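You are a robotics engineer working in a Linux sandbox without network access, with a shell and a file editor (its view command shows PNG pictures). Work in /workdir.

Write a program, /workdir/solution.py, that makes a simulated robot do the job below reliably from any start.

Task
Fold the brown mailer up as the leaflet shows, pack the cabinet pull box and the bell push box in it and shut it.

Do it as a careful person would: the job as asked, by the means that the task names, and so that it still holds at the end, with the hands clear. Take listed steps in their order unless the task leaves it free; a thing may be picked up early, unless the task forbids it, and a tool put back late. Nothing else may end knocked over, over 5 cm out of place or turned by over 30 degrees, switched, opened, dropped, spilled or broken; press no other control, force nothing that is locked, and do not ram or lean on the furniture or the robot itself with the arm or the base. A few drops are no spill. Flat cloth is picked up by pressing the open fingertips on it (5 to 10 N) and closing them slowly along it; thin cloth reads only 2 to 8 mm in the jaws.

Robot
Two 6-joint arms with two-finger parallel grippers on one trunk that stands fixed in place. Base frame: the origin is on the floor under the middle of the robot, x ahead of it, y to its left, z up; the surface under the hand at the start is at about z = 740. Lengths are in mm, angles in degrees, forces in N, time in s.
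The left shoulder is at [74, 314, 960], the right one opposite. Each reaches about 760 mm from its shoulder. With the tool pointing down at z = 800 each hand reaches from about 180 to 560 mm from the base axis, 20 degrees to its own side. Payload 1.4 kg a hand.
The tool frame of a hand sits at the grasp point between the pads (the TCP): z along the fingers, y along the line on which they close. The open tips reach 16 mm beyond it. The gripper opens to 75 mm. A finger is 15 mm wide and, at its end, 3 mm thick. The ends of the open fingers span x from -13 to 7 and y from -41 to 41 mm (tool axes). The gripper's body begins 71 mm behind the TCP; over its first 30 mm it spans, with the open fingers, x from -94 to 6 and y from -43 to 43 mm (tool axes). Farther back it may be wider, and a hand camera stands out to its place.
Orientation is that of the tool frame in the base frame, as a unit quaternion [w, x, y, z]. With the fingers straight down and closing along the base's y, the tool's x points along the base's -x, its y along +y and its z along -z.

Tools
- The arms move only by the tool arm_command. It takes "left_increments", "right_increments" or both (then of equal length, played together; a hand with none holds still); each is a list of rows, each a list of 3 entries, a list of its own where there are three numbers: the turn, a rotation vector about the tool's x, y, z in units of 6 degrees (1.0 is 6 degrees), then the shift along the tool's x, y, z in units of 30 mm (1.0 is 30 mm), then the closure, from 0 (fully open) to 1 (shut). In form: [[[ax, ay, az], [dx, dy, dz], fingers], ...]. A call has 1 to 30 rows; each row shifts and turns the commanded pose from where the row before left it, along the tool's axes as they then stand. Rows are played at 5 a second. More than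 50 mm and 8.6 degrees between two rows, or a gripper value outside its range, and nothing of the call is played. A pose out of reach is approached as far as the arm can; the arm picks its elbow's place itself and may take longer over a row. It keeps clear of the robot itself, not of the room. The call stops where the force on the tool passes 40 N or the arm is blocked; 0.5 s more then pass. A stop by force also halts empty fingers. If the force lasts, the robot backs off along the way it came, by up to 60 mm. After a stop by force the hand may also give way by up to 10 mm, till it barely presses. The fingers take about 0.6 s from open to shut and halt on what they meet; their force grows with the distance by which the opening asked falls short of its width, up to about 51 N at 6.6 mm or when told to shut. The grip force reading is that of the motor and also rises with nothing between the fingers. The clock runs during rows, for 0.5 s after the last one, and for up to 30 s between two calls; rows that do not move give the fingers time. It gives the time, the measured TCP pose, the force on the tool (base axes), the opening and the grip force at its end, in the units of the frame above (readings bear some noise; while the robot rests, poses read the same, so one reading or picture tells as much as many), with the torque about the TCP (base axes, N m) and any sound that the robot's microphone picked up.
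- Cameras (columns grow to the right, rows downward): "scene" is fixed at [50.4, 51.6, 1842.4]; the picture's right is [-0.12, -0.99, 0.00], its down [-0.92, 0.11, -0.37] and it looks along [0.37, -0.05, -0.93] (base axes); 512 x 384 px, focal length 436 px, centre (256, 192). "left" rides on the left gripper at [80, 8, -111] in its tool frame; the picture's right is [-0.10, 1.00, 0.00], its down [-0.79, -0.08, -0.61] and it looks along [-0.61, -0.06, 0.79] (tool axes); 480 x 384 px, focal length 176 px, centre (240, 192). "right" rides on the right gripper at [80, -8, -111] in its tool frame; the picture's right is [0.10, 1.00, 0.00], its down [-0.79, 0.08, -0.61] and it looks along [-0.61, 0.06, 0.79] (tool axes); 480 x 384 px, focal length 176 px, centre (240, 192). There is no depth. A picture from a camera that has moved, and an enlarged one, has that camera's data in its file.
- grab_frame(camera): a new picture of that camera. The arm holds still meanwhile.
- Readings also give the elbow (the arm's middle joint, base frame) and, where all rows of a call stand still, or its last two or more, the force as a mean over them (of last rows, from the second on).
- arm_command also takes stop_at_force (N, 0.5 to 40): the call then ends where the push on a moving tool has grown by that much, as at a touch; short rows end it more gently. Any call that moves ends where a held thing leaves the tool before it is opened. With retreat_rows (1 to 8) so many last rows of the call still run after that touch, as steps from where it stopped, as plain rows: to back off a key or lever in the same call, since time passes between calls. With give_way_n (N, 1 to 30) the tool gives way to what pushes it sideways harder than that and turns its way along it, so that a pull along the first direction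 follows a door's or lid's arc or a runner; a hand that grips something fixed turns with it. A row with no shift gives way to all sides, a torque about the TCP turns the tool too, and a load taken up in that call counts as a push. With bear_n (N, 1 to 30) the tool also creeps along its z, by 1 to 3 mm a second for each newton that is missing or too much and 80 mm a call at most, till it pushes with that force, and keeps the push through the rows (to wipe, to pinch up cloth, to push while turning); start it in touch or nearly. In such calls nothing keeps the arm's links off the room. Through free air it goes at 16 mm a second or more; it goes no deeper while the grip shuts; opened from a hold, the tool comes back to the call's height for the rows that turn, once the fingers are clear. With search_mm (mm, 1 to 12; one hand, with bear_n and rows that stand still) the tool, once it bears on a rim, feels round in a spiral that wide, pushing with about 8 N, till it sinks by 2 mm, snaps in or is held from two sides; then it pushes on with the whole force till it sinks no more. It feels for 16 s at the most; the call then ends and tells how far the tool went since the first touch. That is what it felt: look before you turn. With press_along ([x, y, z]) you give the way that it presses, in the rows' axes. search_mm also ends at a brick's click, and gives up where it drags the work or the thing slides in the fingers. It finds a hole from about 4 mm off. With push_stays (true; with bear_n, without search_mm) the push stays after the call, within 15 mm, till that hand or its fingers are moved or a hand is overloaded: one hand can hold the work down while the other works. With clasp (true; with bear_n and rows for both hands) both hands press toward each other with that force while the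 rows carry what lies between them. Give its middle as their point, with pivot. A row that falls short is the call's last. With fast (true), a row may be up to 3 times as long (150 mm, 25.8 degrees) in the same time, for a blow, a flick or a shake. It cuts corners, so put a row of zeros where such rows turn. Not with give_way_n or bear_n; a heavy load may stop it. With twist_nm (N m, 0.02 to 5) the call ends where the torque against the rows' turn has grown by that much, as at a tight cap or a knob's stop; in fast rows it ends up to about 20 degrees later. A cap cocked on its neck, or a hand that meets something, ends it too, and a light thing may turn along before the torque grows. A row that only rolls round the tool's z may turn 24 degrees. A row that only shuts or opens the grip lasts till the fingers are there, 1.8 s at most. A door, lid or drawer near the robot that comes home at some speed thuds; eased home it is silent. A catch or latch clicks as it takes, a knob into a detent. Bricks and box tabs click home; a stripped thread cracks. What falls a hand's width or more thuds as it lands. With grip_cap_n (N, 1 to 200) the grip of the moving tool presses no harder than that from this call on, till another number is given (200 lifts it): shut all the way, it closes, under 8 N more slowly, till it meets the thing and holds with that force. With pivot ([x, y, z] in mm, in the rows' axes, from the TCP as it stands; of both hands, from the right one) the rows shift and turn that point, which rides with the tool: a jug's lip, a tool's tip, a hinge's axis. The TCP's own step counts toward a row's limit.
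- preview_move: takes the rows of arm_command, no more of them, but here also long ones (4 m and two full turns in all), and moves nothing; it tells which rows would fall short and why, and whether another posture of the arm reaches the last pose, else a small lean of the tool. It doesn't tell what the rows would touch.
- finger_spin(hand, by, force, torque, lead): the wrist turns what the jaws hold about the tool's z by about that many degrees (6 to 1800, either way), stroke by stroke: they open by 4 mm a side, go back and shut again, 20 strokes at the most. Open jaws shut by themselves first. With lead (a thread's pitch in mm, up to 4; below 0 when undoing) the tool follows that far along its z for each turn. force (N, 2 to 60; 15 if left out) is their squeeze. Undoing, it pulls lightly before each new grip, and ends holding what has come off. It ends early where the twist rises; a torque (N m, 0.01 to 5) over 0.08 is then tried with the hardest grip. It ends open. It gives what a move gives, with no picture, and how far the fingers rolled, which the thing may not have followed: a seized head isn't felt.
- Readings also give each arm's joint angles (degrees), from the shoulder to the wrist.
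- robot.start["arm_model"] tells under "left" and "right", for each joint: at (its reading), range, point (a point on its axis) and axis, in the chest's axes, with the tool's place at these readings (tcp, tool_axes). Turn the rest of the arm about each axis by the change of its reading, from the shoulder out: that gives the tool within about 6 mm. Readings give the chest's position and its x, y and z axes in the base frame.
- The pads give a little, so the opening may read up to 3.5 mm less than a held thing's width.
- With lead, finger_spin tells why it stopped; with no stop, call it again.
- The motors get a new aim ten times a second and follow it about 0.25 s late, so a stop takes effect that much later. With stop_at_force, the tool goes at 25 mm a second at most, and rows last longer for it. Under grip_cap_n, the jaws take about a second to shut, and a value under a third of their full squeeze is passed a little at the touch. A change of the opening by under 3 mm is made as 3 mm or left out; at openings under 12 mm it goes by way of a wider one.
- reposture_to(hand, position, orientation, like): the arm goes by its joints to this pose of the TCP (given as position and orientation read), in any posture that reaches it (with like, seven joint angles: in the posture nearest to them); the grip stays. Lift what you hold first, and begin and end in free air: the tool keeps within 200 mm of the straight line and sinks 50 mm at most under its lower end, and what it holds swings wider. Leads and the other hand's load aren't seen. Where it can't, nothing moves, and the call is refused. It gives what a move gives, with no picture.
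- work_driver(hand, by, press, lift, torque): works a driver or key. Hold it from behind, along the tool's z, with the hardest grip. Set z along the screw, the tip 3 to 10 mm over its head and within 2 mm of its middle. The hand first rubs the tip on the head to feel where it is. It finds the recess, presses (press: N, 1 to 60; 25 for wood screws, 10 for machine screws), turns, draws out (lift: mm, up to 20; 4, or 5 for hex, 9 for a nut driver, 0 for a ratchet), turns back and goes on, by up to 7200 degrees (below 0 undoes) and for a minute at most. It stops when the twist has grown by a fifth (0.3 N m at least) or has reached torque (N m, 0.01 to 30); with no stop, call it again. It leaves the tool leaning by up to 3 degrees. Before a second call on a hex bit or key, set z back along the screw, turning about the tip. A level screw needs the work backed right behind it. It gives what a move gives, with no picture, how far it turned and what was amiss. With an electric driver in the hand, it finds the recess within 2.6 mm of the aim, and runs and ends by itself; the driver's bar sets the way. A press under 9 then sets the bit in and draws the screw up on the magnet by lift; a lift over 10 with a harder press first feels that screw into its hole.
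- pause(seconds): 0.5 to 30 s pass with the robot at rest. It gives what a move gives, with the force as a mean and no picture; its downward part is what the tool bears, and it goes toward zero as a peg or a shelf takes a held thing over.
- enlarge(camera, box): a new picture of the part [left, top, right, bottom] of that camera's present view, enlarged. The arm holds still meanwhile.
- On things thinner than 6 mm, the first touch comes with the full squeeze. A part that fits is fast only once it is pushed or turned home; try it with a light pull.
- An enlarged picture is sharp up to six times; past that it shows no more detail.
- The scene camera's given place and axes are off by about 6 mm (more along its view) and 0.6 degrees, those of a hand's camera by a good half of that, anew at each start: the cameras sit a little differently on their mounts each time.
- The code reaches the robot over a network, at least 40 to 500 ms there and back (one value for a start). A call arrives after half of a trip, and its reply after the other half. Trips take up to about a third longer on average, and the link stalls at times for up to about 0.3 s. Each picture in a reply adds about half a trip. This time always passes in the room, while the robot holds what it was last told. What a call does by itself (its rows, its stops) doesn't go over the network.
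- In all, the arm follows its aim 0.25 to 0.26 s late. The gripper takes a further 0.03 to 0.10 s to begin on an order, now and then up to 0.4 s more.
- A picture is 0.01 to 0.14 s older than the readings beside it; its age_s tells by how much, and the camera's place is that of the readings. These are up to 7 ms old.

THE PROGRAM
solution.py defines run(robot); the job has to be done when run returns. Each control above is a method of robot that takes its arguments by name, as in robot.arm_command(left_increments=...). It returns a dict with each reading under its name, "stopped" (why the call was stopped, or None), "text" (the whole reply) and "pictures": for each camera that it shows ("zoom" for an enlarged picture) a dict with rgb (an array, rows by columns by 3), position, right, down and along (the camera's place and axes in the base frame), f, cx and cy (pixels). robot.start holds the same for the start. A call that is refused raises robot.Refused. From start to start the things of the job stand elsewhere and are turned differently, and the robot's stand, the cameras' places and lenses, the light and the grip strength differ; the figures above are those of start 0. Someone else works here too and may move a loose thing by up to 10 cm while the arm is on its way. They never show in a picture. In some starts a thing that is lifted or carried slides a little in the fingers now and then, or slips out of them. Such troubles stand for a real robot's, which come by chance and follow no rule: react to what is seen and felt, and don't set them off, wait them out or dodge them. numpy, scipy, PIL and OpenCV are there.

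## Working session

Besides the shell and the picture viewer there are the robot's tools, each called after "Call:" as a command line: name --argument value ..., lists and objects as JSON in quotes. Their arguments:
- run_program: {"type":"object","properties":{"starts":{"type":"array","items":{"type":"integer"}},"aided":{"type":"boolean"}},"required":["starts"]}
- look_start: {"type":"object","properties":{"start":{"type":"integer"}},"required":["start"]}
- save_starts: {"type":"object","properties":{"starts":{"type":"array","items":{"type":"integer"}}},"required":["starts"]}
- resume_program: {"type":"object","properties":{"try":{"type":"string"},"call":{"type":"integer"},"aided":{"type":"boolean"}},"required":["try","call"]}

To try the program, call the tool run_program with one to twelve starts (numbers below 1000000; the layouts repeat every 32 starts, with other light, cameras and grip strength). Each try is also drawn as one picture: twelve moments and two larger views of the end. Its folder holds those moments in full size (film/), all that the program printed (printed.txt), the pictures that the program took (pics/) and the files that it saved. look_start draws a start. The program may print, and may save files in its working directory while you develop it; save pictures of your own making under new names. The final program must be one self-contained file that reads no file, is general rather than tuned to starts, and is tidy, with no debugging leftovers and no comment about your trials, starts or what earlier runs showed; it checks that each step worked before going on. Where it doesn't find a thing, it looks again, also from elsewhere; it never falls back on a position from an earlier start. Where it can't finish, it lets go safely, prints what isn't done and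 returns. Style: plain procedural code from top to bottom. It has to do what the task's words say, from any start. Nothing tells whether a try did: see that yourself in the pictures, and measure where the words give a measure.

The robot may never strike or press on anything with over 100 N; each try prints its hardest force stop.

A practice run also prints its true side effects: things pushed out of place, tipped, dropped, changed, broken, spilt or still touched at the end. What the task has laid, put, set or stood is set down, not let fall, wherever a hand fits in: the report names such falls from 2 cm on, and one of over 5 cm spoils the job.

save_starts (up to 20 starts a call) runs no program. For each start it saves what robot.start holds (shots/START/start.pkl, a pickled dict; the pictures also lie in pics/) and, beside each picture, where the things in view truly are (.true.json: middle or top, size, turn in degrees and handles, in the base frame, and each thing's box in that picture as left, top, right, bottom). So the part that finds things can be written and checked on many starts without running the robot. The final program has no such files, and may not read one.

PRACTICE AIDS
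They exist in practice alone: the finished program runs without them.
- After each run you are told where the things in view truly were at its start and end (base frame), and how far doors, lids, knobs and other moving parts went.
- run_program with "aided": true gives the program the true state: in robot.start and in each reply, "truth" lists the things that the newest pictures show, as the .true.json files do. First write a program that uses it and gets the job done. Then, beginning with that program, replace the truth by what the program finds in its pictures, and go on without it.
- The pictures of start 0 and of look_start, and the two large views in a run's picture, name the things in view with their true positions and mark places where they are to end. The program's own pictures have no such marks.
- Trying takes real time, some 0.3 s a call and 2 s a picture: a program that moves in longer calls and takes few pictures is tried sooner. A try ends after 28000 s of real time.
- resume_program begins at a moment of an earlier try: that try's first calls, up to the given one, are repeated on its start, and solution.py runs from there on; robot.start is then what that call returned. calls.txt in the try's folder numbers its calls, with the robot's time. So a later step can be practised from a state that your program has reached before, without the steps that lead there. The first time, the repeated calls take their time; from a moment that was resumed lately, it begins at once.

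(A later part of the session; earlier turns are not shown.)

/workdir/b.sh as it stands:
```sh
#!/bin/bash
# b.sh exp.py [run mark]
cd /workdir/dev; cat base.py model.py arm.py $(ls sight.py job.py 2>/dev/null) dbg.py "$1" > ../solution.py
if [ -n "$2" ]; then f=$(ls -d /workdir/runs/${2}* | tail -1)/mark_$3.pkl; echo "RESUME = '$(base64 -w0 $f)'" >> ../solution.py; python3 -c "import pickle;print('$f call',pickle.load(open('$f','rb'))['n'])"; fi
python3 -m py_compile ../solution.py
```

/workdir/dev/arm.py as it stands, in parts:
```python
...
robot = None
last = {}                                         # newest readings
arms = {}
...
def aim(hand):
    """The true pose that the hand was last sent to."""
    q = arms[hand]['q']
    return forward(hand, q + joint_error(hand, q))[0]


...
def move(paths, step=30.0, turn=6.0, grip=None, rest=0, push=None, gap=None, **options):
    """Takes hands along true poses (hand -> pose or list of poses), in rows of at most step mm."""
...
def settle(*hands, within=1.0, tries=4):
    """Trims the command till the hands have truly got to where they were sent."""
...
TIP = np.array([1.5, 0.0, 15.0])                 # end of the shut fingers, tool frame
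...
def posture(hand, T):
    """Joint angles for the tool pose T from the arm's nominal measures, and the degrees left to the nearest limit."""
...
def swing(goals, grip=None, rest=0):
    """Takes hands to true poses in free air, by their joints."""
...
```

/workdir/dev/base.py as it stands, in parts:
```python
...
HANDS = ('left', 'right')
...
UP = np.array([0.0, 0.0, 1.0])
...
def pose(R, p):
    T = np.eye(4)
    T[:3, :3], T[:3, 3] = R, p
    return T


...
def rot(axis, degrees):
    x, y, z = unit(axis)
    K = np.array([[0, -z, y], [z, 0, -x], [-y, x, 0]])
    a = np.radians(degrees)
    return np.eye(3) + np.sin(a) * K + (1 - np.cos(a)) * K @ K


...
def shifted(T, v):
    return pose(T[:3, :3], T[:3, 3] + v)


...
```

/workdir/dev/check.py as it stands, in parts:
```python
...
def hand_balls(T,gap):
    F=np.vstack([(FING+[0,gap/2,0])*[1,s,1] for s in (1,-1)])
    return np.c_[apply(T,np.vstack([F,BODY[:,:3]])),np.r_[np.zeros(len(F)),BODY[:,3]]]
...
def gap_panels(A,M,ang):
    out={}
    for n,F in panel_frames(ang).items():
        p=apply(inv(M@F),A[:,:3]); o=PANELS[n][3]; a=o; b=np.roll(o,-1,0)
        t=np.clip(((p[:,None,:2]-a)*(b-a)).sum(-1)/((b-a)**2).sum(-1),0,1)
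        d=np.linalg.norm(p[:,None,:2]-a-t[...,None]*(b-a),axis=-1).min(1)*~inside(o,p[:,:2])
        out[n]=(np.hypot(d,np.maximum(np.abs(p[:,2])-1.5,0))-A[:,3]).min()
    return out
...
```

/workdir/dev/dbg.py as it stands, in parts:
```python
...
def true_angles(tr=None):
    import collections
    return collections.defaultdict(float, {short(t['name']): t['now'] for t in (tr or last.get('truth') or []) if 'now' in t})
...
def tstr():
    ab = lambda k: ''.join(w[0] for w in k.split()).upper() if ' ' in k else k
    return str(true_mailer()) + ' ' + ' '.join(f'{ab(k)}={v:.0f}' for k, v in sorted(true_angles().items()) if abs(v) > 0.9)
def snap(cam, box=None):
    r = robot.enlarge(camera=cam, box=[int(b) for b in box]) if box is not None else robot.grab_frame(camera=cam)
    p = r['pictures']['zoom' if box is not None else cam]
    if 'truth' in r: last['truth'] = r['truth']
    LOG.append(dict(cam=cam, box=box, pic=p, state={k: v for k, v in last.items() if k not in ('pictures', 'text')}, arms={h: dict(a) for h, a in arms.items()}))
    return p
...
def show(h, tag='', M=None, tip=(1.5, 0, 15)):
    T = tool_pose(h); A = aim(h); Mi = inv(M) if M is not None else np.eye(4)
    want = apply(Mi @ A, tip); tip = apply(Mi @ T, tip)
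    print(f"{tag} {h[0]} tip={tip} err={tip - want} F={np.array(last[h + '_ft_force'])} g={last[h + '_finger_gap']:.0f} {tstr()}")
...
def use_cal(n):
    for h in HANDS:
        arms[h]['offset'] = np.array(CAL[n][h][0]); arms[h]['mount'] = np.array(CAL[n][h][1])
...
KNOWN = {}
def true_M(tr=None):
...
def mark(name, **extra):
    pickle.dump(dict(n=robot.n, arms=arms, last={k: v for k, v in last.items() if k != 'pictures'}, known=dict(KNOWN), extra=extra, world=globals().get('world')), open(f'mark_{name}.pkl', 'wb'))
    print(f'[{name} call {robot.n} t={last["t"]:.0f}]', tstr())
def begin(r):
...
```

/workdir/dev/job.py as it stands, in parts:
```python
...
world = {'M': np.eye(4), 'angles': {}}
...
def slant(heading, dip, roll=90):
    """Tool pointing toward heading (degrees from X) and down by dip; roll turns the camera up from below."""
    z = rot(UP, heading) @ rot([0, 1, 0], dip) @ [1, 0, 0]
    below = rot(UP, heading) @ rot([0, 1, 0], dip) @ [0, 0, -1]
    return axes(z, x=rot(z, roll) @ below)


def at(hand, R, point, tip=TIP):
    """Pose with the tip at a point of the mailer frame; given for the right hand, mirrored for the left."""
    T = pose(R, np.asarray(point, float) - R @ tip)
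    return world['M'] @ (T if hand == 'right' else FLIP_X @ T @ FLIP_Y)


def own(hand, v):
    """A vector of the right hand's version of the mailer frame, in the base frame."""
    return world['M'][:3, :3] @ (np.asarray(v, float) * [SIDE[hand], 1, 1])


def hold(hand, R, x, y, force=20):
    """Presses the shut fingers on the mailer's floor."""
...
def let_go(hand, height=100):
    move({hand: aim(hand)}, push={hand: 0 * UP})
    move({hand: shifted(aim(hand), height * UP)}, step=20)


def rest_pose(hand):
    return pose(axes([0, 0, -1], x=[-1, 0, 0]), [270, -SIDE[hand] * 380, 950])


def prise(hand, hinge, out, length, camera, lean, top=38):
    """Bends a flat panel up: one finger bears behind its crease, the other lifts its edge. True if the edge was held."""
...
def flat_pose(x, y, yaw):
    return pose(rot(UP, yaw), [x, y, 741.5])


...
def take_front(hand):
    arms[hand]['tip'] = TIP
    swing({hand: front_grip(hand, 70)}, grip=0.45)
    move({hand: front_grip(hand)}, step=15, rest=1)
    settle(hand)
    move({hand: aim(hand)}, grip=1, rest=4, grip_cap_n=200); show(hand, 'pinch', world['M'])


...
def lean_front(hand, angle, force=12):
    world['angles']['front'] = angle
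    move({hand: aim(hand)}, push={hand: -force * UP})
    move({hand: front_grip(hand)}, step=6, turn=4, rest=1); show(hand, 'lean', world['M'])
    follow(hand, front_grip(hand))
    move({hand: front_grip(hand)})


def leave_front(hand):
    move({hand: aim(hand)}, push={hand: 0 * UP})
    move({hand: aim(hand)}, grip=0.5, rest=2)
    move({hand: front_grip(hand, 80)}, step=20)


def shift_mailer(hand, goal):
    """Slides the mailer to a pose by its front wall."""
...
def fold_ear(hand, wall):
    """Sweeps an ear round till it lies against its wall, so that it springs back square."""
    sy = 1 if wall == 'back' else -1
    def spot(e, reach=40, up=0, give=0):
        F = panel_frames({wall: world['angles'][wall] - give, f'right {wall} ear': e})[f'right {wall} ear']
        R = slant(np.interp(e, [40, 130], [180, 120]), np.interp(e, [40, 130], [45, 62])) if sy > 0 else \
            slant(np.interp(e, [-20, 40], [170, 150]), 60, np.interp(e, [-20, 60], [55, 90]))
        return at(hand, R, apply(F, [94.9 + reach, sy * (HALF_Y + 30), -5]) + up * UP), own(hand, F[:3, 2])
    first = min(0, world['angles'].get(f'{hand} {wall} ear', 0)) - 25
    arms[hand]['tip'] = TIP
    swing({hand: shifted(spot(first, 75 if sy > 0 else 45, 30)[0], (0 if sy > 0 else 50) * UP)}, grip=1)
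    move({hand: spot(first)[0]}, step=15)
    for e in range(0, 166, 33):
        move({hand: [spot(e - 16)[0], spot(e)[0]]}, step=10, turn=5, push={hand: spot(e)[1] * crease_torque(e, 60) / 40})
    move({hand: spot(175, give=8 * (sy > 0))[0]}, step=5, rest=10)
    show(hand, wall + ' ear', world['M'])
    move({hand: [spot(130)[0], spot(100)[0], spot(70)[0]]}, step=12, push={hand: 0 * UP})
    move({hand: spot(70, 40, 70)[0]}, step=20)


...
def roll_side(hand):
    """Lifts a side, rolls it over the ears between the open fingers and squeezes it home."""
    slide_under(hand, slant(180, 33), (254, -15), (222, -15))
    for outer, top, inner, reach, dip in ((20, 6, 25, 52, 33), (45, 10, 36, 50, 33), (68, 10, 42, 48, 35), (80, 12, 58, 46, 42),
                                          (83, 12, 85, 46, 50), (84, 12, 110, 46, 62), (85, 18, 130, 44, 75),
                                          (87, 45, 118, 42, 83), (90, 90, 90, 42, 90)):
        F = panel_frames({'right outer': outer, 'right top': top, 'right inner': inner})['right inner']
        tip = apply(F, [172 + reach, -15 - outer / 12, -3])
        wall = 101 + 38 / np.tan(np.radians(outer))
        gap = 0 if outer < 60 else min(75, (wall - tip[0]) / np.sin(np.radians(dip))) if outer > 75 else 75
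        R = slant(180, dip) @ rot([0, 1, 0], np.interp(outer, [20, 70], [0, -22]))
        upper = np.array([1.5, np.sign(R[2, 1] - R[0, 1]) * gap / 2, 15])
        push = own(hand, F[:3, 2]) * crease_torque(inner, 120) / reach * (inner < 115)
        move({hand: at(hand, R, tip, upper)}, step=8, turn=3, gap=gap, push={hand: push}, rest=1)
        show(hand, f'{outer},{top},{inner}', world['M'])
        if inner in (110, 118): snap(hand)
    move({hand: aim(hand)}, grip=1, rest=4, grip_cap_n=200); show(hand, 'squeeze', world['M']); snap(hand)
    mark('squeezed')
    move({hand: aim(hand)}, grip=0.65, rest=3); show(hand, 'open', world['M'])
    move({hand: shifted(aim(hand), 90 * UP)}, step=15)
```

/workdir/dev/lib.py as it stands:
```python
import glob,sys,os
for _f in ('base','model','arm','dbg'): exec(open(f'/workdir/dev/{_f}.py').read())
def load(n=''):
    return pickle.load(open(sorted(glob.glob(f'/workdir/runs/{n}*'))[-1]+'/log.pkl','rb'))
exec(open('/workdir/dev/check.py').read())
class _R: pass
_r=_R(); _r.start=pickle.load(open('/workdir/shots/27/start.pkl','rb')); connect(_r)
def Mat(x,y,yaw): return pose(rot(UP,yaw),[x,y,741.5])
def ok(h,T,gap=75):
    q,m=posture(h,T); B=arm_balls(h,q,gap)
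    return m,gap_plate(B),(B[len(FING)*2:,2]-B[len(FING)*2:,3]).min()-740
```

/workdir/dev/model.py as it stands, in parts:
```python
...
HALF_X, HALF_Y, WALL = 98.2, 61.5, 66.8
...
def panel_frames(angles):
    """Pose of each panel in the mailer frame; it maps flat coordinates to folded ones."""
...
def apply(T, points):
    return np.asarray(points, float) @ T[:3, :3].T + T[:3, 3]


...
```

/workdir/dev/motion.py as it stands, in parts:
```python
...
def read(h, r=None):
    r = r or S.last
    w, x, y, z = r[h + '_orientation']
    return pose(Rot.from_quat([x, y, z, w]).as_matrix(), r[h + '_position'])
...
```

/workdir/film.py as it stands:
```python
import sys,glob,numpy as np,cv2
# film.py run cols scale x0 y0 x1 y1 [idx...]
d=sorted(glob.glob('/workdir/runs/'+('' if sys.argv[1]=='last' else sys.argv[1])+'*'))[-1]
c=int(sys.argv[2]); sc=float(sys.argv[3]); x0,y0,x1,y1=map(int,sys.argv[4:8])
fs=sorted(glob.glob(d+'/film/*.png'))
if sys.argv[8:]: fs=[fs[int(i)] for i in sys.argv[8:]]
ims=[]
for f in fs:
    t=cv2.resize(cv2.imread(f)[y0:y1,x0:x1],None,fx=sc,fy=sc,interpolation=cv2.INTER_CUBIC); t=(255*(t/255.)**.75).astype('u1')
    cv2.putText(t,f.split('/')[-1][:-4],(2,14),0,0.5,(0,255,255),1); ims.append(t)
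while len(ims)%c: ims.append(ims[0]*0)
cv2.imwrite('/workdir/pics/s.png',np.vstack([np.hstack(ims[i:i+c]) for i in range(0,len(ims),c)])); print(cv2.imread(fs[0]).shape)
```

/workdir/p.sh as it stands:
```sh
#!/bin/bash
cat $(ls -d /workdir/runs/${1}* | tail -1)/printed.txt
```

View /workdir/start0/pics/000_scene.png

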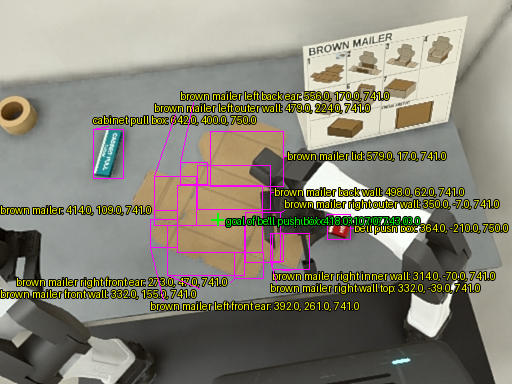

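```bash
cd /workdir; ls runs/036_start27 runs/037_start27; ./p.sh 035 | tail -32; ./p.sh 036; ./p.sh 037; tail -20 runs/036_start27/*.py 2>/dev/null | cut -c1-250; cat t.py
```

```text
runs/036_start27:
calls.txt
film
film.png
mark_tried.pkl
pics
printed.txt
solution.py

runs/037_start27:
calls.txt
film
film.png
mark_pressed.pkl
pics
printed.txt
solution.py
lean l tip=[-54.2 -82.   40.2] err=[ 0.8 -8.9 -0.2] F=[ 1.6 -3.6 11.6] g=2 427,6,742,-91,0 back=63 front=76 LBE=-1 LFE=-29 LW=-1 lid=-1 RBE=-1 RFE=-27
back ear r tip=[57.3 75.9 34.2] err=[1.8 7.8 3.7] F=[-7.  -2.5  2.5] g=0 421,6,742,-91,0 back=41 front=76 LFE=-20 lid=-1 RBE=166 RFE=-23
front ear r tip=[ 62.5 -57.2  30.4] err=[ 7.   4.5 -0.8] F=[ 6.2 -1.5 -0.4] g=0 425,9,742,-89,0 back=51 front=75 LBE=-1 LFE=-20 RBE=93 RFE=167
lean l tip=[-54.9 -64.6  39.7] err=[ 0.1 -4.6 -2.2] F=[-5.8  3.2 12.7] g=2 426,8,741,-89,0 back=51 front=92 LBE=-1 LFE=-28 LW=-1 lid=-1 RBE=93 RFE=95
see 425,8,742,-90,0 front=88 LBE=-1 LFE=-28 LW=-1 RBE=93 RFE=95
pinch r tip=[ 55.4 -63.1  41.2] err=[ 0.4  0.3 -0.8] F=[ 0.3 -0.1  3.3] g=2 425,8,741,-90,0 back=52 front=88 LBE=-1 LFE=-28 lid=-1 RBE=93 RFE=95
lean r tip=[ 55.7 -77.   38.9] err=[ 0.7 -4.  -1.5] F=[ 2.4 -0.4 10.5] g=2 433,11,742,-90,1 back=52 front=75 LBE=-1 LFE=-28 lid=-1 RBE=93 RFE=95
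back ear l tip=[-80.   88.4  23.7] err=[-24.6  10.9  -3. ] F=[-6.  6.  3.] g=0 440,-2,743,-95,1 back=65 front=74 LBE=87 LW=-3 lid=-1 RBE=93 RFE=95
front ear l tip=[-61.5 -53.7  32.1] err=[-6.   7.9  0.9] F=[ 7.5  3.1 -0.3] g=0 436,1,742,-93,0 back=70 front=73 LBE=48 LFE=164 RBE=93 RFE=95
lean r tip=[ 60.5 -59.7  40.4] err=[ 5.5  0.3 -1.6] F=[-3.9 -2.7 12.3] g=2 436,1,742,-93,0 back=70 front=92 LBE=48 LFE=93 RBE=93 RFE=95
see 434,2,741,-91,0 LBE=48 LFE=93 LW=-3 RBE=93 RFE=95
[ears call 228 t=419] 434,2,741,-91,0 LBE=48 LFE=93 LW=-3 RBE=93 RFE=95
  prise 66.4 59.9 434,1,742,-91,0 back=68 front=88 LBE=47 LFE=93 RBE=123 RFE=95 RI=46
[prised call 240 t=445] 434,3,742,-91,0 back=66 front=88 LFE=93 RBE=93 RFE=95 RI=16
pinch l tip=[-119.4   49.8   39. ] err=[1.2 2.  0.3] F=[ 0.3 -0.1  2.2] g=2 434,4,742,-93,0 back=66 LBE=48 LFE=93 LW=-4 RBE=93 RFE=95 RI=16
upright l tip=[-94.3  19.5  27.4] err=[ 0.6 -3.5 -2. ] F=[-3.6  3.2 23.6] g=2 443,-2,742,-88,0 back=90 front=88 LBE=85 LFE=94 LW=-4 RFE=95 RI=16
[held call 246 t=458] 443,-2,742,-88,0 back=90 front=88 LBE=85 LFE=94 LW=-4 RFE=95 RI=16
under r tip=[225.  -16.9   1. ] err=[ 3.  -1.9  0. ] F=[ 3.9 -6.2 -0.1] g=0 443,-2,742,-88,0 back=90 front=88 LBE=85 LFE=94 LW=-4 RI=16
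20,6,25 r tip=[202.5 -19.2  57.6] err=[ 0.2 -2.6 -6.9] F=[ 4.1 -3.8 -4.2] g=0 444,-2,744,-88,1 back=90 front=88 LBE=86 LFE=95 LO=1 LW=-4 RFE=95 RI=28 RO=15 RT=6
45,10,36 r tip=[151.9 -20.5  99.8] err=[ 0.3 -1.7 -3.2] F=[ 5.1 -3.8 -2.4] g=0 444,-2,744,-88,1 back=90 LBE=86 LFE=95 LO=1 LW=-4 RFE=95 RI=36 RO=44 RT=10
68,10,42 r tip=[122.1 -27.4  79.2] err=[-2.7 -6.7 -1.9] F=[ 3.5 -1.9 -1.1] g=74 443,-2,743,-88,1 back=90 LBE=86 LFE=95 LO=1 LW=-4 RBE=93 RFE=95 RI=34 RO=74 RT=8
80,12,58 r tip=[ 89.4 -26.4  73.6] err=[-0.1 -4.8 -4.5] F=[-1.1 -1.9 -1.5] g=54 444,-2,743,-88,1 back=90 front=88 LBE=86 LFE=95 LW=-4 RBE=93 RFE=95 RI=43 RO=90 RT=14
83,12,85 r tip=[ 83.2 -25.8  52.3] err=[ 0.5 -3.9 -4.7] F=[-4.1 -1.6  3.7] g=61 444,-2,743,-88,1 back=90 front=88 LBE=86 LFE=95 LW=-4 RBE=93 RFE=95 RI=50 RO=90 RT=43
84,12,110 r tip=[ 87.7 -24.6  37.8] err=[ 4.3 -2.6 -6.7] F=[-4.2 -2.3  4.1] g=49 444,-2,742,-88,0 back=90 front=88 LBE=86 LFE=95 LW=-4 RBE=93 RFE=95 RI=52 RO=90 RT=74
85,18,130 r tip=[ 88.8 -22.9  36.7] err=[-0.2 -0.8  0.8] F=[-5.  -3.6  1.7] g=32 444,-2,742,-88,1 back=90 front=88 LBE=86 LFE=95 LW=-4 RBE=91 RFE=91 RI=52 RO=89 RT=92
87,45,118 r tip=[ 91.7 -22.8  33.9] err=[ 0.2 -0.5  1.8] F=[-5.1 -4.4  2.8] g=23 444,-2,742,-88,0 back=90 front=88 LBE=86 LFE=95 LW=-4 RBE=90 RFE=90 RI=60 RO=89 RT=98
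90,90,90 r tip=[ 94.5 -22.   32.9] err=[-0.2  0.5  7.9] F=[-5.9 -4.1  6.4] g=20 444,-2,742,-88,0 back=90 front=88 LBE=86 LFE=95 LW=-4 RBE=90 RFE=90 RI=65 RO=89 RT=97
squeeze r tip=[ 94.3 -21.5  33.7] err=[-0.4  1.   8.7] F=[-5.9 -5.3  6.2] g=19 444,-1,742,-88,0 back=90 front=88 LBE=86 LFE=95 LW=-4 RBE=90 RFE=90 RI=71 RO=90 RT=92
[squeezed call 266 t=489] 444,-1,742,-88,0 back=90 front=88 LBE=86 LFE=95 LW=-4 RBE=90 RFE=90 RI=71 RO=90 RT=92
open r tip=[ 96.8 -20.5  29.3] err=[2.1 2.  4.3] F=[-2.9 -1.   3.8] g=26 444,-1,741,-88,0 back=90 front=88 LBE=86 LFE=95 LW=-4 RBE=90 RFE=90 RI=70 RO=89 RT=94
see 451,-16,741,-81,0 front=88 LBE=50 LFE=93 LW=-4 RBE=89 RFE=90 RI=38 RO=50 RT=53
[side call 275 t=505] 451,-16,741,-81,0 front=88 LBE=50 LFE=93 LW=-4 RBE=89 RFE=90 RI=38 RO=50 RT=53
long r tip=[ 94.3 -21.1  34.1] err=[-0.4  1.4  9.1] F=[-6.4 -5.2  7.7] g=18 444,-1,742,-88,0 back=90 front=88 LBE=86 LFE=95 LW=-4 RBE=90 RFE=90 RI=75 RO=90 RT=89
    grip 55.2 18.5
unload r tip=[ 95.5 -19.6  37.3] err=[0.5 0.4 1.3] F=[-0.2 -0.3 -0.5] g=17 445,-1,743,-88,1 back=90 front=88 LBE=86 LFE=96 LO=1 LW=-4 RBE=90 RFE=90 RI=81 RO=90 RT=85
open r tip=[ 98.8 -19.7  37.4] err=[3.8 0.3 1.4] F=[-2.2  1.4 -1.7] g=32 445,-1,743,-88,1 back=90 front=88 LBE=86 LFE=96 LO=1 LW=-4 RBE=90 RFE=90 RI=75 RO=89 RT=85
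deep r tip=[ 94.8 -18.6  14.7] err=[5.8 1.4 1.7] F=[-0.4 -1.1  2.9] g=32 445,-1,742,-88,0 back=90 front=88 LBE=86 LFE=95 LW=-4 RBE=90 RFE=90 RI=75 RO=89 RT=90
  >> stopped in row 6 (right hand): the held thing left the tool; the commanded pose is now the measured one
closing r tip=[ 98.  -18.2  14.6] err=[-0.5 -0.4  0. ] F=[-0.7 -0.9  0.7] g=11 445,-1,742,-88,0 back=90 front=88 LBE=86 LFE=95 LW=-4 RBE=90 RFE=90 RI=110 RO=90 RT=69
deep squeeze r tip=[ 97.2 -19.7  14.1] err=[-1.3 -1.9 -0.4] F=[-1.5 -1.1  0.8] g=9 444,0,742,-89,0 back=89 front=88 LBE=86 LFE=93 LW=-4 RBE=90 RFE=90 RI=104 RO=90 RT=77
    grip 53.1 8.7
tilt in r tip=[ 85.2 -21.4  17.2] err=[-9.8 -1.4  4.2] F=[-7.1 -6.4  4.6] g=9 446,10,743,-90,1 back=90 front=88 LBE=90 LFE=93 LO=1 LW=-4 RBE=90 RFE=90 RI=102 RO=90 RT=78
tilt out r tip=[ 99.2 -23.1  14.5] err=[ 4.2 -3.1  1.5] F=[3.6 8.5 2.2] g=9 444,-3,745,-91,2 back=90 front=88 LBE=87 LFE=93 LW=-4 RBE=90 RFE=90 RI=107 RO=90 RT=73
level r tip=[ 94.9 -24.1  13.5] err=[-0.1 -4.1  0.5] F=[-5.2 -4.3  0.9] g=8 443,0,743,-90,1 back=90 front=88 LBE=87 LFE=94 LW=-4 RBE=90 RFE=90 RI=104 RO=90 RT=76
open r tip=[ 94.4 -22.2  13.7] err=[-0.6 -2.2  0.7] F=[-4.1 -2.8  3. ] g=30 446,-2,743,-88,1 back=89 front=88 LBE=86 LFE=93 LW=-4 RBE=90 RFE=90 RI=102 RO=90 RT=77
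[tried call 281 t=512] 446,-2,743,-88,1 back=89 front=88 LBE=86 LFE=93 LW=-4 RBE=90 RFE=90 RI=102 RO=90 RT=77
up r tip=[ 87.5 -35.4  84.3] err=[-1.9  1.5 -3.7] F=[-0.8 -1.5 -0.9] g=30 446,-2,742,-88,1 back=89 front=87 LBE=86 LFE=93 LW=-4 RFE=90 RI=102 RO=90 RT=77
444,-7,741,-87,0 back=88 front=87 LBE=51 LFE=93 LW=-4 RFE=90 RI=102 RO=90 RT=77
over r tip=[ 92.9 -10.2  81. ] err=[-1.1 -0.2  1. ] F=[ 1.6  1.2 -0.3] g=0 444,-7,741,-87,0 back=88 front=87 LBE=51 LFE=93 LW=-4 RFE=90 RI=102 RO=90 RT=77
  >> heard: click, click
press 3 r tip=[ 93.8 -13.3  70.1] err=[-0.2 -3.3  2.1] F=[-0.5 -0.1  8.7] g=0 444,-7,741,-87,0 back=88 front=88 LBE=51 LFE=93 LW=-4 RFE=90 RI=99 RO=90 RT=80
press 8 r tip=[ 93.1 -14.5  69.3] err=[-0.9 -4.5  1.3] F=[-0.2  0.1 11.3] g=0 444,-7,741,-87,0 back=88 front=88 LBE=51 LFE=93 LW=-4 RFE=90 RI=99 RO=90 RT=80
press 14 r tip=[113.4 -58.4  20.8] err=[ 19.4 -48.4 -47.2] F=[ 0.2 -0.4 -0.7] g=0 434,-37,741,-86,0 back=88 front=88 LBE=51 LFE=93 RFE=90 RI=90 RO=90 RT=89
press 22 r tip=[119.5 -75.2   9.8] err=[ 25.5 -65.2 -58.2] F=[-0.5 -0.2  2.3] g=0 422,-48,741,-88,0 back=88 front=88 LBE=51 LFE=93 RFE=90 RI=90 RO=90 RT=89
1, -2.04]
left_wrist_torque: [0.05, -0.04, 0.05]
left_finger_gap: 37.0
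left_finger_force: 0.0
left_joint angles: [-15.8, 0.2, 0.0, 110.0, 69.6, 92.3, -19.4]
left_elbow: [80.2, 306.1, 1224.2]
right_position: [375.3, -125.6, 766.6]
right_orientation: [0.055, -0.051, 0.996, -0.053]
right_ft_force: [-0.5, -0.2, 2.3]
right_mean force: [0.82, 0.09, 2.62]
right_wrist_torque: [0.0, -0.08, 0.04]
right_finger_gap: 0.0
right_finger_force: 39.0
right_joint angles: [29.9, 39.7, 0.0, 101.7, 35.7, 98.3, 23.9]
right_elbow: [223.1, -206.0, 1163.1]
right joints allow a turn about the tool's z of: [90.0, -150.0]
chest position: [-0.1, -0.0, 960.0]
chest axes: [[1.0, 0.0, 0.0], [0.0, 1.0, 0.0], [0.0, 0.0, 1.0]]
['stopped', 'text', 't', 'chest position', 'chest axes', 'truth', 'arm_model', "left joints allow a turn about the tool's z of", "right joints allow a turn about the tool's z of", 'stopped in row 6 (right hand)', 'pictures', 'heard']
off r tip=[ 92.3  -8.6 137.9] err=[-1.7  1.4 -2.1] F=[-0.7 -0.7 -3.2] g=0 434,-53,741,-82,0 back=88 front=88 LBE=51 LFE=93 LW=-4 RFE=90 RI=90 RO=90 RT=89
434,-53,741,-82,0 front=88 LBE=51 LFE=93 LW=-4 RFE=90 RI=90 RO=90 RT=89
[pressed call 302 t=540] 434,-53,741,-82,0 front=88 LBE=51 LFE=93 LW=-4 RFE=90 RI=90 RO=90 RT=89
    S = pickle.loads(base64.b64decode(RESUME)); robot = Counter(r, S['n']); arms.update(S['arms']); last.update(S['last']); KNOWN.update(S['known'])
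    if S['world'] is not None: world.update(S['world'])
    if robot.dry: r.resume(S)
    return S
def run(r):
    S=begin(r); use_cal(27); h='right'; M=world['M']
    def P(z,dip=90,x=95): return at(h, slant(180,dip)@rot([0,1,0],-22), [x,-20,z])
    def sq(tag,n=6): move({h:aim(h)},grip=1,rest=n,grip_cap_n=200); show(h,tag,M); print('    grip',last[h+'_finger_force'], last[h+'_finger_gap'])
    sq('long',15)
    move({h:P(36)},step=4,rest=2); show(h,'unload',M)
    move({h:aim(h)},gap=32,rest=2); show(h,'open',M)
    move({h:P(13,x=89)},step=5,rest=2); show(h,'deep',M)
    move({h:P(13)},gap=12,step=1.5,rest=2); show(h,'closing',M)
    sq('deep squeeze'); snap(h); snap('left')
    move({h:P(13,98)},turn=2,rest=2); show(h,'tilt in',M)
    move({h:P(13,82)},turn=2,rest=2); show(h,'tilt out',M)
    move({h:P(13)},turn=2,rest=2); show(h,'level',M)
    move({h:aim(h)},gap=30,rest=3); show(h,'open',M); snap(h)
    mark('tried')
RESUME = 'gASVsioAAAAAAAB9lCiMAW6UTQoBjARhcm1zlH2UKIwEbGVmdJR9lCiMBGF4aXOUjBZudW1weS5fY29yZS5tdWx0aWFycmF5lIwMX3JlY29uc3RydWN0lJOUjAVudW1weZSMB25kYXJyYXmUk5RLAIWUQwFilIeUUpQoSwFLBksDhpRoCowFZHR5cGWUk5SMAmY4lImIh5RSlChLA4wBPJROTk5K/////0r/////SwB0lGKJ
exec(open('/workdir/dev/lib.py').read()); exec(open('/workdir/dev/job.py').read())
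BOX={'front':90,'back':90}
for s in ('left','right'): BOX.update({s+' front ear':90,s+' back ear':90,s+' outer':90,s+' top':90,s+' inner':90})
def clamp(h,th,psi,s=72,x=62):
    F=panel_frames({'back':90,'lid':th})['lid']
    return at(h,F[:3,:3]@rot(UP,psi)@axes([-1,0,0],x=[0,-1,0]),apply(F,[x,128.3+s,1.5]))

for M in [(435,10,-100),(435,-40,-100),(470,0,-90),(470,-40,-90),(470,-40,-100),(450,-40,-105),(500,-40,-90)]:
    world['M']=Mat(*M)
    for psi in (12,22,30):
        print(M,psi,[int(ok('left',clamp('left',th,psi),7)[0]) for th in (0,25,50,70)], posture('left',clamp('left',0,psi))[0].round(), posture('left',clamp('left',70,psi))[0].round(), 'R',[int(ok('right',clamp('right',0,psi,72,x),7)[0]) for x in (62,140)])
```

```bash
cd /workdir; python3 - <<'E'
s=open('dev/job.py').read()
a=s.index("    move({hand: aim(hand)}, grip=1, rest=4, grip_cap_n=200); show(hand, 'squeeze'")
s=s[:a]+'''    deep = lambda x: at(hand, R, [x, -20, 13])
    move({hand: aim(hand)}, gap=32, rest=1)
    move({hand: deep(89)}, step=5, rest=1); show(hand, 'deep', world['M'])
    move({hand: deep(95)}, step=1.5, gap=12, rest=1)
    move({hand: deep(95)}, grip=1, rest=6, grip_cap_n=200); show(hand, 'squeeze', world['M'])
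    closed = last[hand + '_finger_gap'] < 12
    move({hand: aim(hand)}, gap=30, rest=2)
    move({hand: shifted(aim(hand), 85 * UP)}, step=15)
    return closed


def seat(hand):
    """Presses the top of a rolled side down till its tabs click into the floor."""
    top = lambda z: at(hand, slant(180, 80, 180), [95, -8, z])
    arms[hand]['tip'] = TIP
    swing({hand: top(100)}, grip=0.4)
    move({hand: top(78)}, step=10, rest=1)
    settle(hand); show(hand, 'over', world['M'])
    last.pop('heard', None)
    move({hand: top(69)}, step=3)
    for f in (8, 16):
        move({hand: top(69)}, push={hand: -f * UP}, rest=2); show(hand, 'seat', world['M'])
    move({hand: top(69)}, push={hand: 0 * UP})
    move({hand: top(120)}, step=15)
    return 'click' in last.get('heard', '')
'''
s=s.replace("(87, 45, 118, 42, 83), (90, 90, 90, 42, 90)):","(87, 45, 118, 42, 90)):").replace("        if inner in (110, 118): snap(hand)\n","")
open('dev/job.py','w').write(s)
E
cat > t.py <<'E'
exec(open('/workdir/dev/lib.py').read()); exec(open('/workdir/dev/job.py').read())
world['M']=Mat(435,10,-90)
for roll in (0,180):
  for dip in (90,80):
    for h in HANDS:
        T=at(h,slant(180,dip,roll),[95,-8,69]); print(h,roll,dip,np.round(ok(h,T,45)),posture(h,T)[0].round(),{k:round(v) for k,v in gap_panels(hand_balls(T,45),world['M'],{'front':90,'back':90}).items() if v<30})
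hand='left'; wall='back'; sy=1; world['angles']={'back':88}
def spot(e, reach=40, up=0, give=0):
        F = panel_frames({wall: world['angles'][wall] - give, f'right {wall} ear': e})[f'right {wall} ear']
        R = slant(np.interp(e, [40, 130], [180, 120]), np.interp(e, [40, 130], [45, 62])) if sy > 0 else \
            slant(np.interp(e, [-20, 40], [170, 150]), 60, np.interp(e, [-20, 60], [55, 90]))
        return at(hand, R, apply(F, [94.9 + reach, sy * (HALF_Y + 30), -5]) + up * UP), own(hand, F[:3, 2])
for b in (70,88):
  world['angles']={'back':b}
  for e in (-25,0,25,50,75,100,130,160,175):
    T=spot(e)[0]; print(b,e,np.round(ok(hand,T,0)),{k:round(v) for k,v in gap_panels(hand_balls(T,0),world['M'],{'front':88,'back':b,'left back ear':e,'left front ear':93}).items() if v<15})
E
python3 t.py
```

```text
left 0 90 [ 32. 131. 156.] [ 33.  44.  80.  56.  90. -57.] {'front': 27, 'lid': 24, 'left front ear': 27, 'left wing': 24}
right 0 90 [ 30. 127. 156.] [ 35.  46.  76.  58.  90. -55.] {'front': 27, 'lid': 24, 'right front ear': 27, 'right wing': 24}
left 0 80 [ 39. 159. 156.] [ 30.  38.  88.  49.  81. -60.] {'front': 27, 'lid': 24, 'flap': 26, 'left front ear': 27, 'left wing': 24}
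right 0 80 [ 38. 155. 156.] [ 32.  40.  85.  50.  82. -58.] {'front': 27, 'lid': 24, 'flap': 26, 'right front ear': 27, 'right wing': 24}
left 180 90 [  6. 185. 156.] [ 22.  35.  95.  50.  90. 112.] {'front': 27, 'lid': 24, 'left front ear': 27, 'left wing': 24}
right 180 90 [  3. 163. 156.] [ 25.  36.  93.  51.  90. 115.] {'front': 27, 'lid': 24, 'right front ear': 27, 'right wing': 24}
left 180 80 [ 10. 189. 140.] [ 18.  33. 101.  43.  80. 108.] {'front': 27, 'lid': 28, 'left front ear': 27, 'left wing': 24}
right 180 80 [  7. 186. 140.] [ 21.  34.  99.  43.  81. 111.] {'front': 27, 'lid': 28, 'right front ear': 27, 'right wing': 24}
70 -25 [11. 69. 57.] {'left back ear': 0}
70 0 [19. 78. 62.] {'left back ear': 0}
70 25 [27. 87. 68.] {'left back ear': 0}
70 50 [ 46. 118.  76.] {'left back ear': 0}
70 75 [ 56. 155.  87.] {'left back ear': 0}
70 100 [ 60. 167.  95.] {'left back ear': 0}
70 130 [ 37. 186. 100.] {'left back ear': 0}
70 160 [ 36. 159.  95.] {'back': 13, 'left back ear': 1, 'left wing': 11}
70 175 [ 36. 156.  92.] {'back': 3, 'lid': 9, 'left back ear': 0, 'left wing': 1}
88 -25 [15. 75. 65.] {'left back ear': 0}
88 0 [23. 83. 66.] {'left back ear': 0}
88 25 [32. 90. 66.] {'left back ear': 0}
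88 50 [ 46. 120.  70.] {'left back ear': 0}
88 75 [ 56. 155.  77.] {'left back ear': 0, 'left wing': 8}
88 100 [ 59. 155.  84.] {'left back ear': 0, 'left wing': 4}
88 130 [ 36. 175.  92.] {'left back ear': 0, 'left wing': 3}
88 160 [ 35. 161.  91.] {'back': 8, 'lid': 10, 'left back ear': 0, 'left wing': -10}
88 175 [ 35. 158.  91.] {'back': 0, 'lid': 0, 'left back ear': 0, 'left wing': -10}
```

```bash
cd /workdir; cat > t.py <<'E'
exec(open('/workdir/dev/lib.py').read()); exec(open('/workdir/dev/job.py').read())
world['M']=Mat(435,10,-90)
hand='left'; wall='back'; sy=1
def spot(e, H,D,Ro, reach=40):
        F = panel_frames({wall: world['angles'][wall], f'right {wall} ear': e})[f'right {wall} ear']
        R = slant(np.interp(e, [40, 130], [180, H]), np.interp(e, [40, 130], [45, D]),np.interp(e, [40, 130], [90, Ro]))
        return at(hand, R, apply(F, [94.9 + reach, sy * (HALF_Y + 30), -5]))
for H,D,Ro in ((120,50,90),(120,45,90),(130,50,90),(120,50,110),(140,50,90),(110,45,90)):
 for b in (65,88):
  world['angles']={'back':b}; o=[]
  for e in (75,100,130,160,175):
    T=spot(e,H,D,Ro); g=gap_panels(hand_balls(T,0),world['M'],{'front':88,'back':b,'left back ear':e,'left front ear':93})
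    o.append((int(ok(hand,T,0)[0]),int(ok(hand,T,0)[1]),int(min(g['left wing'],g['lid'])),int(min(g['front'],g['left front ear']))))
  print(H,D,Ro,b,o)
E
python3 t.py
```

```text
120 50 90 65 [(51, 153, 26, 43), (56, 161, 35, 30), (36, 167, 41, 22), (35, 161, 27, 21), (35, 158, 17, 20)]
120 50 90 88 [(51, 154, 15, 29), (52, 146, 17, 16), (35, 152, 22, 6), (34, 163, 1, 13), (34, 160, -6, 14)]
120 45 90 65 [(50, 153, 28, 43), (54, 158, 39, 29), (35, 150, 42, 17), (34, 158, 28, 15), (34, 157, 20, 13)]
120 45 90 88 [(50, 154, 18, 29), (49, 143, 22, 16), (35, 134, 30, 1), (34, 147, 9, 8), (34, 154, 0, 8)]
130 50 90 65 [(50, 151, 21, 43), (59, 160, 26, 32), (46, 168, 33, 24), (45, 158, 14, 27), (45, 155, 3, 29)]
130 50 90 88 [(50, 152, 12, 29), (57, 149, 10, 18), (45, 153, 9, 6), (44, 160, -6, 16), (44, 158, -7, 21)]
120 50 110 65 [(51, 153, 35, 43), (45, 171, 46, 29), (16, 154, 45, 22), (15, 161, 34, 16), (15, 158, 27, 16)]
120 50 110 88 [(51, 154, 20, 29), (45, 155, 27, 15), (15, 138, 40, 6), (14, 151, 23, 9), (14, 158, 13, 10)]
140 50 90 65 [(48, 128, 16, 43), (55, 156, 17, 34), (56, 160, 16, 27), (55, 154, 1, 32), (55, 151, -1, 35)]
140 50 90 88 [(48, 130, 10, 29), (55, 154, 4, 19), (56, 154, -3, 10), (54, 156, -9, 19), (54, 154, -9, 26)]
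110 45 90 65 [(51, 156, 33, 43), (49, 156, 47, 26), (26, 137, 44, 16), (25, 146, 33, 7), (25, 151, 26, 7)]
110 45 90 88 [(52, 154, 22, 29), (45, 141, 29, 14), (25, 119, 41, 2), (24, 133, 24, 1), (24, 141, 13, 1)]
```

```bash
cd /workdir; python3 - <<'E'
s=open('dev/job.py').read()
s=s.replace("slant(180, 80, 180), [95, -8, z]","slant(180, 90, 0), [95, -8, z]")
s=s.replace("""        F = panel_frames({wall: world['angles'][wall] - give, f'right {wall} ear': e})[f'right {wall} ear']
        R = slant(np.interp(e, [40, 130], [180, 120]), np.interp(e, [40, 130], [45, 62])) if sy > 0 else \\""",
"""        stands = world['angles'][wall]
        stands = np.interp(e, [-10, 33], [stands, max(stands, 64)]) - give
        F = panel_frames({wall: stands, f'right {wall} ear': e})[f'right {wall} ear']
        R = slant(*(np.interp(e, [40, 130], v) for v in ([180, 120], [45, 50], [90, 110]))) if sy > 0 else \\""")
s=s.replace("first = min(0, world['angles'].get(f'{hand} {wall} ear', 0)) - 25","first = min(30, world['angles'].get(f'{hand} {wall} ear', 0)) - 25")
s=s.replace("for e in range(0, 166, 33):\n        move({hand: [spot(e - 16)[0], spot(e)[0]]}","for e in range(33 * (first > -5), 166, 33):\n        move({hand: [spot(e - 16)[0], spot(e)[0]]}")
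open('dev/job.py','w').write(s)
E
cat > dev/aid.py <<'E'
def see(dry=None, **ang):
    swing({h:rest_pose(h) for h in HANDS}); snap('scene'); print('see',tstr())
    if not robot.dry: world['M']=true_M(); world['angles'].update(KNOWN)
    else:
        if dry is not None: world['M']=dry
        world['angles'].update({k.replace('_',' '):v for k,v in ang.items()})
def note():
    KNOWN.update(true_angles()); 
    if not robot.dry: world['angles'].update(KNOWN)
def item(n):
    t=[t for t in last['truth'] if t['name'].startswith(n)][0]
    return pose(rot(UP,t['yaw']),[*t['centre'][:2],740])
E
sed -i 's/dbg.py "\$1"/dbg.py aid.py "$1"/' b.sh
cat > dev/e20.py <<'E'
def run(r):
    S=begin(r); use_cal(27); C=flat_pose(435,10,-90); note()
    see(flat_pose(434,-53,-82),back=88,front=88,left_back_ear=51)
    take_front('right'); shift_mailer('right',C); lean_front('right',89)
    fold_ear('left','back'); swing({'left':rest_pose('left')}); leave_front('right'); see(C,left_back_ear=90); mark('ear')
    h='left'
    hold('right',slant(180,72),25,-15,14)
    for k in range(3):
        if prise(h,(172,0),(1,0),63.8,(0,-1),18,45) or robot.dry: break
    note(); mark('prised')
    print(roll_side(h)); mark('rolled'); print(seat(h)); swing({h:rest_pose(h)}); let_go('right'); see(); mark('sides')
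E
./b.sh e20.py 037 pressed; python3 dry.py 27 | grep -E '!!|dry|reach|Error'
```

```text
/workdir/runs/037_start27/mark_pressed.pkl call 302
  !! call 14 arms,plate,jl,jr [ 22. 142.  17.  55.]  
  !! call 15 arms,plate,jl,jr [  6. 148.  16.  55.]  
  !! call 16 arms,plate,jl,jr [  6. 153.  16.  55.]  
  !! call 17 arms,plate,jl,jr [ 18. 130.  17.  55.]  
dry ok, t= 677.0
```

Call:
resume_program --try "037_start27" --call 302 --aided true

```text
start 27: the program ran to its end; ended at 745 s after 113 calls; force stops 0; side effects: none; picture: runs/038_start27/film.png
truly, at the start (base frame, mm): brown mailer middle [400.0, 18.0, 741.0], turned -85.0 degrees; cabinet pull box middle [483.0, 303.0, 750.0], turned 154.0 degrees; brown mailer inside top [404.0, 18.0, 743.0], turned -85.0 degrees; bell push box middle [556.0, -218.0, 750.0], turned -144.0 degrees; brown mailer left inner wall middle [384.0, 223.0, 741.0], turned to 0.0 degrees (shut 90.0, open 0.0); brown mailer right inner wall middle [417.0, -186.0, 741.0], turned to 0.0 degrees (shut 90.0, open 0.0); brown mailer left wall top middle [387.0, 186.0, 741.0], turned to 0.0 degrees (shut 90.0, open 0.0); brown mailer right wall top middle [414.0, -150.0, 741.0], turned to 0.0 degrees (shut 90.0, open 0.0); leaflet middle [755.0, -404.0, 873.0], turned -91.0 degrees; brown mailer left outer wall middle [390.0, 150.0, 741.0], turned to 0.0 degrees (shut 90.0, open 0.0); brown mailer right front ear middle [317.0, -112.0, 741.0], turned to -0.0 degrees (shut 90.0, open 0.0)
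truly, at the end (base frame, mm): brown mailer middle [430.0, -57.0, 741.0], turned -5.0 degrees; cabinet pull box middle [403.0, 520.0, 750.0], turned -180.0 degrees; brown mailer inside top [430.0, -53.0, 743.0], turned -5.0 degrees; bell push box middle [558.0, -218.0, 750.0], turned -144.0 degrees; brown mailer front wall middle [424.0, -119.0, 775.0], turned to 88.2 degrees (shut 90.0, open 0.0); brown mailer left front ear middle [333.0, -83.0, 775.0], turned to 92.2 degrees (shut 90.0, open 0.0); brown mailer left lid wing middle [340.0, 33.0, 870.0], turned to -65.7 degrees (shut 90.0, open 0.0); brown mailer left outer wall middle [298.0, -45.0, 742.0], turned to 0.0 degrees (shut 90.0, open 0.0); brown mailer left wall top middle [262.0, -42.0, 742.0], turned to 0.5 degrees (shut 90.0, open 0.0); brown mailer left inner wall middle [226.0, -38.0, 742.0], turned to 0.1 degrees (shut 90.0, open 0.0); brown mailer tuck flap middle [435.0, -2.0, 958.0], turned to 1.5 degrees (shut 90.0, open 0.0); brown mailer left back ear middle [342.0, -15.0, 773.0], turned to 97.9 degrees (shut 90.0, open 0.0); brown mailer lid middle [435.0, 1.0, 868.0], turned to 0.8 degrees (shut 90.0, open 0.0); brown mailer right wall top middle [525.0, -65.0, 808.0], turned to 93.6 degrees (shut 90.0, open 0.0); brown mailer right inner wall middle [521.0, -65.0, 775.0], turned to 85.8 degrees (shut 90.0, open 0.0); brown mailer right outer wall middle [528.0, -65.0, 775.0], turned to 89.6 degrees (shut 90.0, open 0.0)
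truly, parts that move: brown mailer left inner wall turns from 90 (shut) to 0 (open) degrees: 0 at the start, 0 to 0.1 on the way, 0.1 at the end; brown mailer right inner wall turns from 90 (shut) to 0 (open) degrees: 0 at the start, 0 to 102.5 on the way, 85.8 at the end; brown mailer left wall top turns from 90 (shut) to 0 (open) degrees: 0 at the start, -0.1 to 0.6 on the way, 0.5 at the end; brown mailer right wall top turns from 90 (shut) to 0 (open) degrees: 0 at the start, 0 to 95 on the way, 93.6 at the end; brown mailer left outer wall turns from 90 (shut) to 0 (open) degrees: 0 at the start, -0.2 to 0.9 on the way, 0 at the end; brown mailer right front ear turns from 90 (shut) to 0 (open) degrees: -0 at the start, -0 to 89.6 on the way, 89.5 at the end; brown mailer left back ear turns from 90 (shut) to 0 (open) degrees: 85.6 at the start, 50.9 to 172 on the way, 97.9 at the end; brown mailer right outer wall turns from 90 (shut) to 0 (open) degrees: 89.7 at the start, 89.6 to 89.8 on the way, 89.6 at the end
rr=[ 3.4 -3.2 -0.7] F=[ 2.9  1.9 -3. ] g=0 438,-35,741,-22,0 back=91 front=88 LBE=98 LFE=92 LW=-65 lid=2 RFE=90 RI=86 RO=90 RT=94 RW=-1
45,10,36 l tip=[-146.9  -21.7  102.3] err=[ 4.7 -2.9 -0.7] F=[ 5.2  1.1 -1.8] g=0 438,-35,741,-22,0 back=91 front=88 LBE=98 LFE=92 LW=-65 lid=2 RFE=90 RI=86 RO=90 RT=94 RW=-1
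68,10,42 l tip=[-122.8  -26.1   77.7] err=[ 2.  -5.4 -3.5] F=[ 4.4  0.8 -2.8] g=75 438,-35,741,-22,0 back=91 front=88 LBE=98 LFE=92 LW=-65 lid=2 RFE=90 RI=86 RO=90 RT=94 RW=-1
80,12,58 l tip=[-89.8 -27.7  70.4] err=[-0.3 -6.  -7.8] F=[ 3.3  0.5 -2.7] g=54 438,-35,741,-22,0 back=91 front=88 LBE=98 LFE=92 LW=-65 lid=2 RFE=90 RI=86 RO=90 RT=94 RW=-1
83,12,85 l tip=[-88.  -30.9  46.1] err=[ -5.3  -9.  -11. ] F=[-4.1  2.9  1.3] g=61 438,-35,741,-22,0 back=91 front=88 LBE=98 LFE=92 LW=-65 lid=2 RFE=90 RI=86 RO=90 RT=94 RW=-1
84,12,110 l tip=[-95.1 -32.   30.3] err=[-11.7 -10.  -14.1] F=[-4.   2.3  1.3] g=49 438,-35,741,-22,0 back=91 front=88 LBE=98 LFE=92 LW=-65 lid=2 RFE=90 RI=86 RO=90 RT=94 RW=-1
85,18,130 l tip=[-89.2 -21.5  35.2] err=[-0.2  0.5 -0.7] F=[-4.1  2.5  0.8] g=31 438,-35,741,-22,0 back=91 front=88 LBE=98 LFE=92 LW=-65 lid=2 RFE=90 RI=86 RO=90 RT=94 RW=-1
87,45,118 l tip=[-91.  -22.1  32.1] err=[ 0.5  0.1 -1.4] F=[-4.2  4.6  1. ] g=22 439,-40,741,-19,0 back=91 front=88 LBE=98 LFE=92 LW=-66 lid=1 RFE=90 RI=86 RO=90 RT=94 RW=-1
deep l tip=[-87.3 -18.6  13.9] err=[1.7 1.4 0.9] F=[-1.   1.6  2.7] g=32 440,-42,741,-18,0 back=91 front=88 LBE=98 LFE=92 LW=-66 lid=1 RFE=90 RI=86 RO=90 RT=94 RW=-1
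squeeze l tip=[-94.4 -21.   10.7] err=[ 0.6 -1.  -2.3] F=[ 2.4 -3.6 -1.8] g=0 440,-42,741,-18,0 back=91 front=88 LBE=98 LFE=92 LW=-66 lid=1 RFE=90 RI=86 RO=90 RT=94 RW=-1
True
[rolled call 399 t=718] 440,-42,741,-18,0 back=91 front=88 LBE=98 LFE=92 LW=-66 lid=1 RFE=90 RI=86 RO=90 RT=94
over l tip=[-95.5 -10.   75.5] err=[-0.5 -2.  -2.5] F=[ 2.6 -1.6 -0.7] g=45 425,-54,742,-7,0 back=91 front=88 LBE=98 LFE=92 LW=-66 lid=3 RFE=90 RI=86 RO=90 RT=94 RW=-1
seat l tip=[-94.1 -20.9  44.6] err=[  0.9 -12.9 -24.4] F=[-0.7  1.2  2.1] g=45 426,-54,742,-6,0 back=91 front=88 LBE=98 LFE=92 LW=-66 lid=4 RFE=90 RI=86 RO=90 RT=94 RW=-1
seat l tip=[-91.7 -30.   27.2] err=[  3.3 -22.  -41.8] F=[0.  0.5 2.2] g=45 427,-54,742,-5,1 back=91 front=88 LBE=98 LFE=92 LW=-66 lid=5 RFE=90 RI=86 RO=90 RT=94 RW=-1
False
see 430,-57,741,-5,0 flap=2 front=88 LBE=98 LFE=92 LW=-66 RFE=90 RI=86 RT=94
[sides call 415 t=745] 430,-57,741,-5,0 flap=2 front=88 LBE=98 LFE=92 LW=-66 RFE=90 RI=86 RT=94
```

```bash
cd /workdir; ./p.sh | head -24 | cut -c1-200; python3 film.py last 4 0.8 100 60 460 330
```

```text
see 434,-53,741,-82,0 front=88 LBE=51 LFE=93 LW=-4 RFE=90 RI=90 RO=90 RT=89
pinch r tip=[ 55.6 -63.9  42.3] err=[ 0.6 -0.8  0.3] F=[-0.8  0.   0.2] g=2 434,-53,742,-83,0 back=88 front=88 LBE=51 LFE=93 RFE=90 RI=90 RO=90 RT=89
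lean r tip=[ 57.4 -65.6  41.7] err=[ 2.4 -3.4 -0.3] F=[-4.1 -2.5 11.4] g=2 435,9,742,-91,0 back=88 front=89 LBE=51 LFE=93 RFE=90 RI=90 RO=90 RT=89
back ear l tip=[-59.   64.   25.6] err=[-3.6 -5.9 -4.4] F=[-8.8  2.7  3.9] g=0 439,5,742,-93,0 back=88 front=88 LBE=172 LFE=93 LW=-4 RFE=90 RI=90 RO=90 RT=89
see 437,8,741,-91,0 front=88 LBE=99 LFE=93 LW=-4 RFE=90 RI=90 RO=90 RT=89
[ear call 331 t=591] 437,8,741,-91,0 front=88 LBE=99 LFE=93 LW=-4 RFE=90 RI=90 RO=90 RT=89
  >> the right forearm leant on something, up to 7 N
  >> the right forearm leant on something, up to 8 N
  >> the right forearm leant on something, up to 6 N
  >> the right forearm leant on something, up to 6 N
  >> the right forearm leant on something, up to 6 N
  >> the right forearm leant on something, up to 6 N
  >> the right forearm leant on something, up to 5 N
  >> the right forearm leant on something, up to 5 N
  >> the right forearm leant on something, up to 5 N
  >> the right forearm leant on something, up to 5 N
  >> the right forearm leant on something, up to 7 N
  >> the right forearm leant on something, up to 8 N
  >> stopped in row 4 (left hand): the held thing left the tool; the commanded pose is now the measured one
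  prise 12.9 0.0 443,51,742,-73,0 back=88 front=88 LBE=98 LFE=92 RFE=90 RI=85 RO=90 RT=95
  >> the right forearm leant on something, up to 5 N
  >> the left wrist leant on something, up to 18 N
  >> stopped in row 14 (left hand): the arm was blocked (hand on something outside); the commanded pose is now the measured one
  prise 51.2 0.0 440,-18,741,-38,0 back=91 front=88 LBE=98 LFE=92 LW=-129 lid=-1 RFE=90 RI=86 RO=90 RT=94 RW=-1
(400, 640, 3)
```

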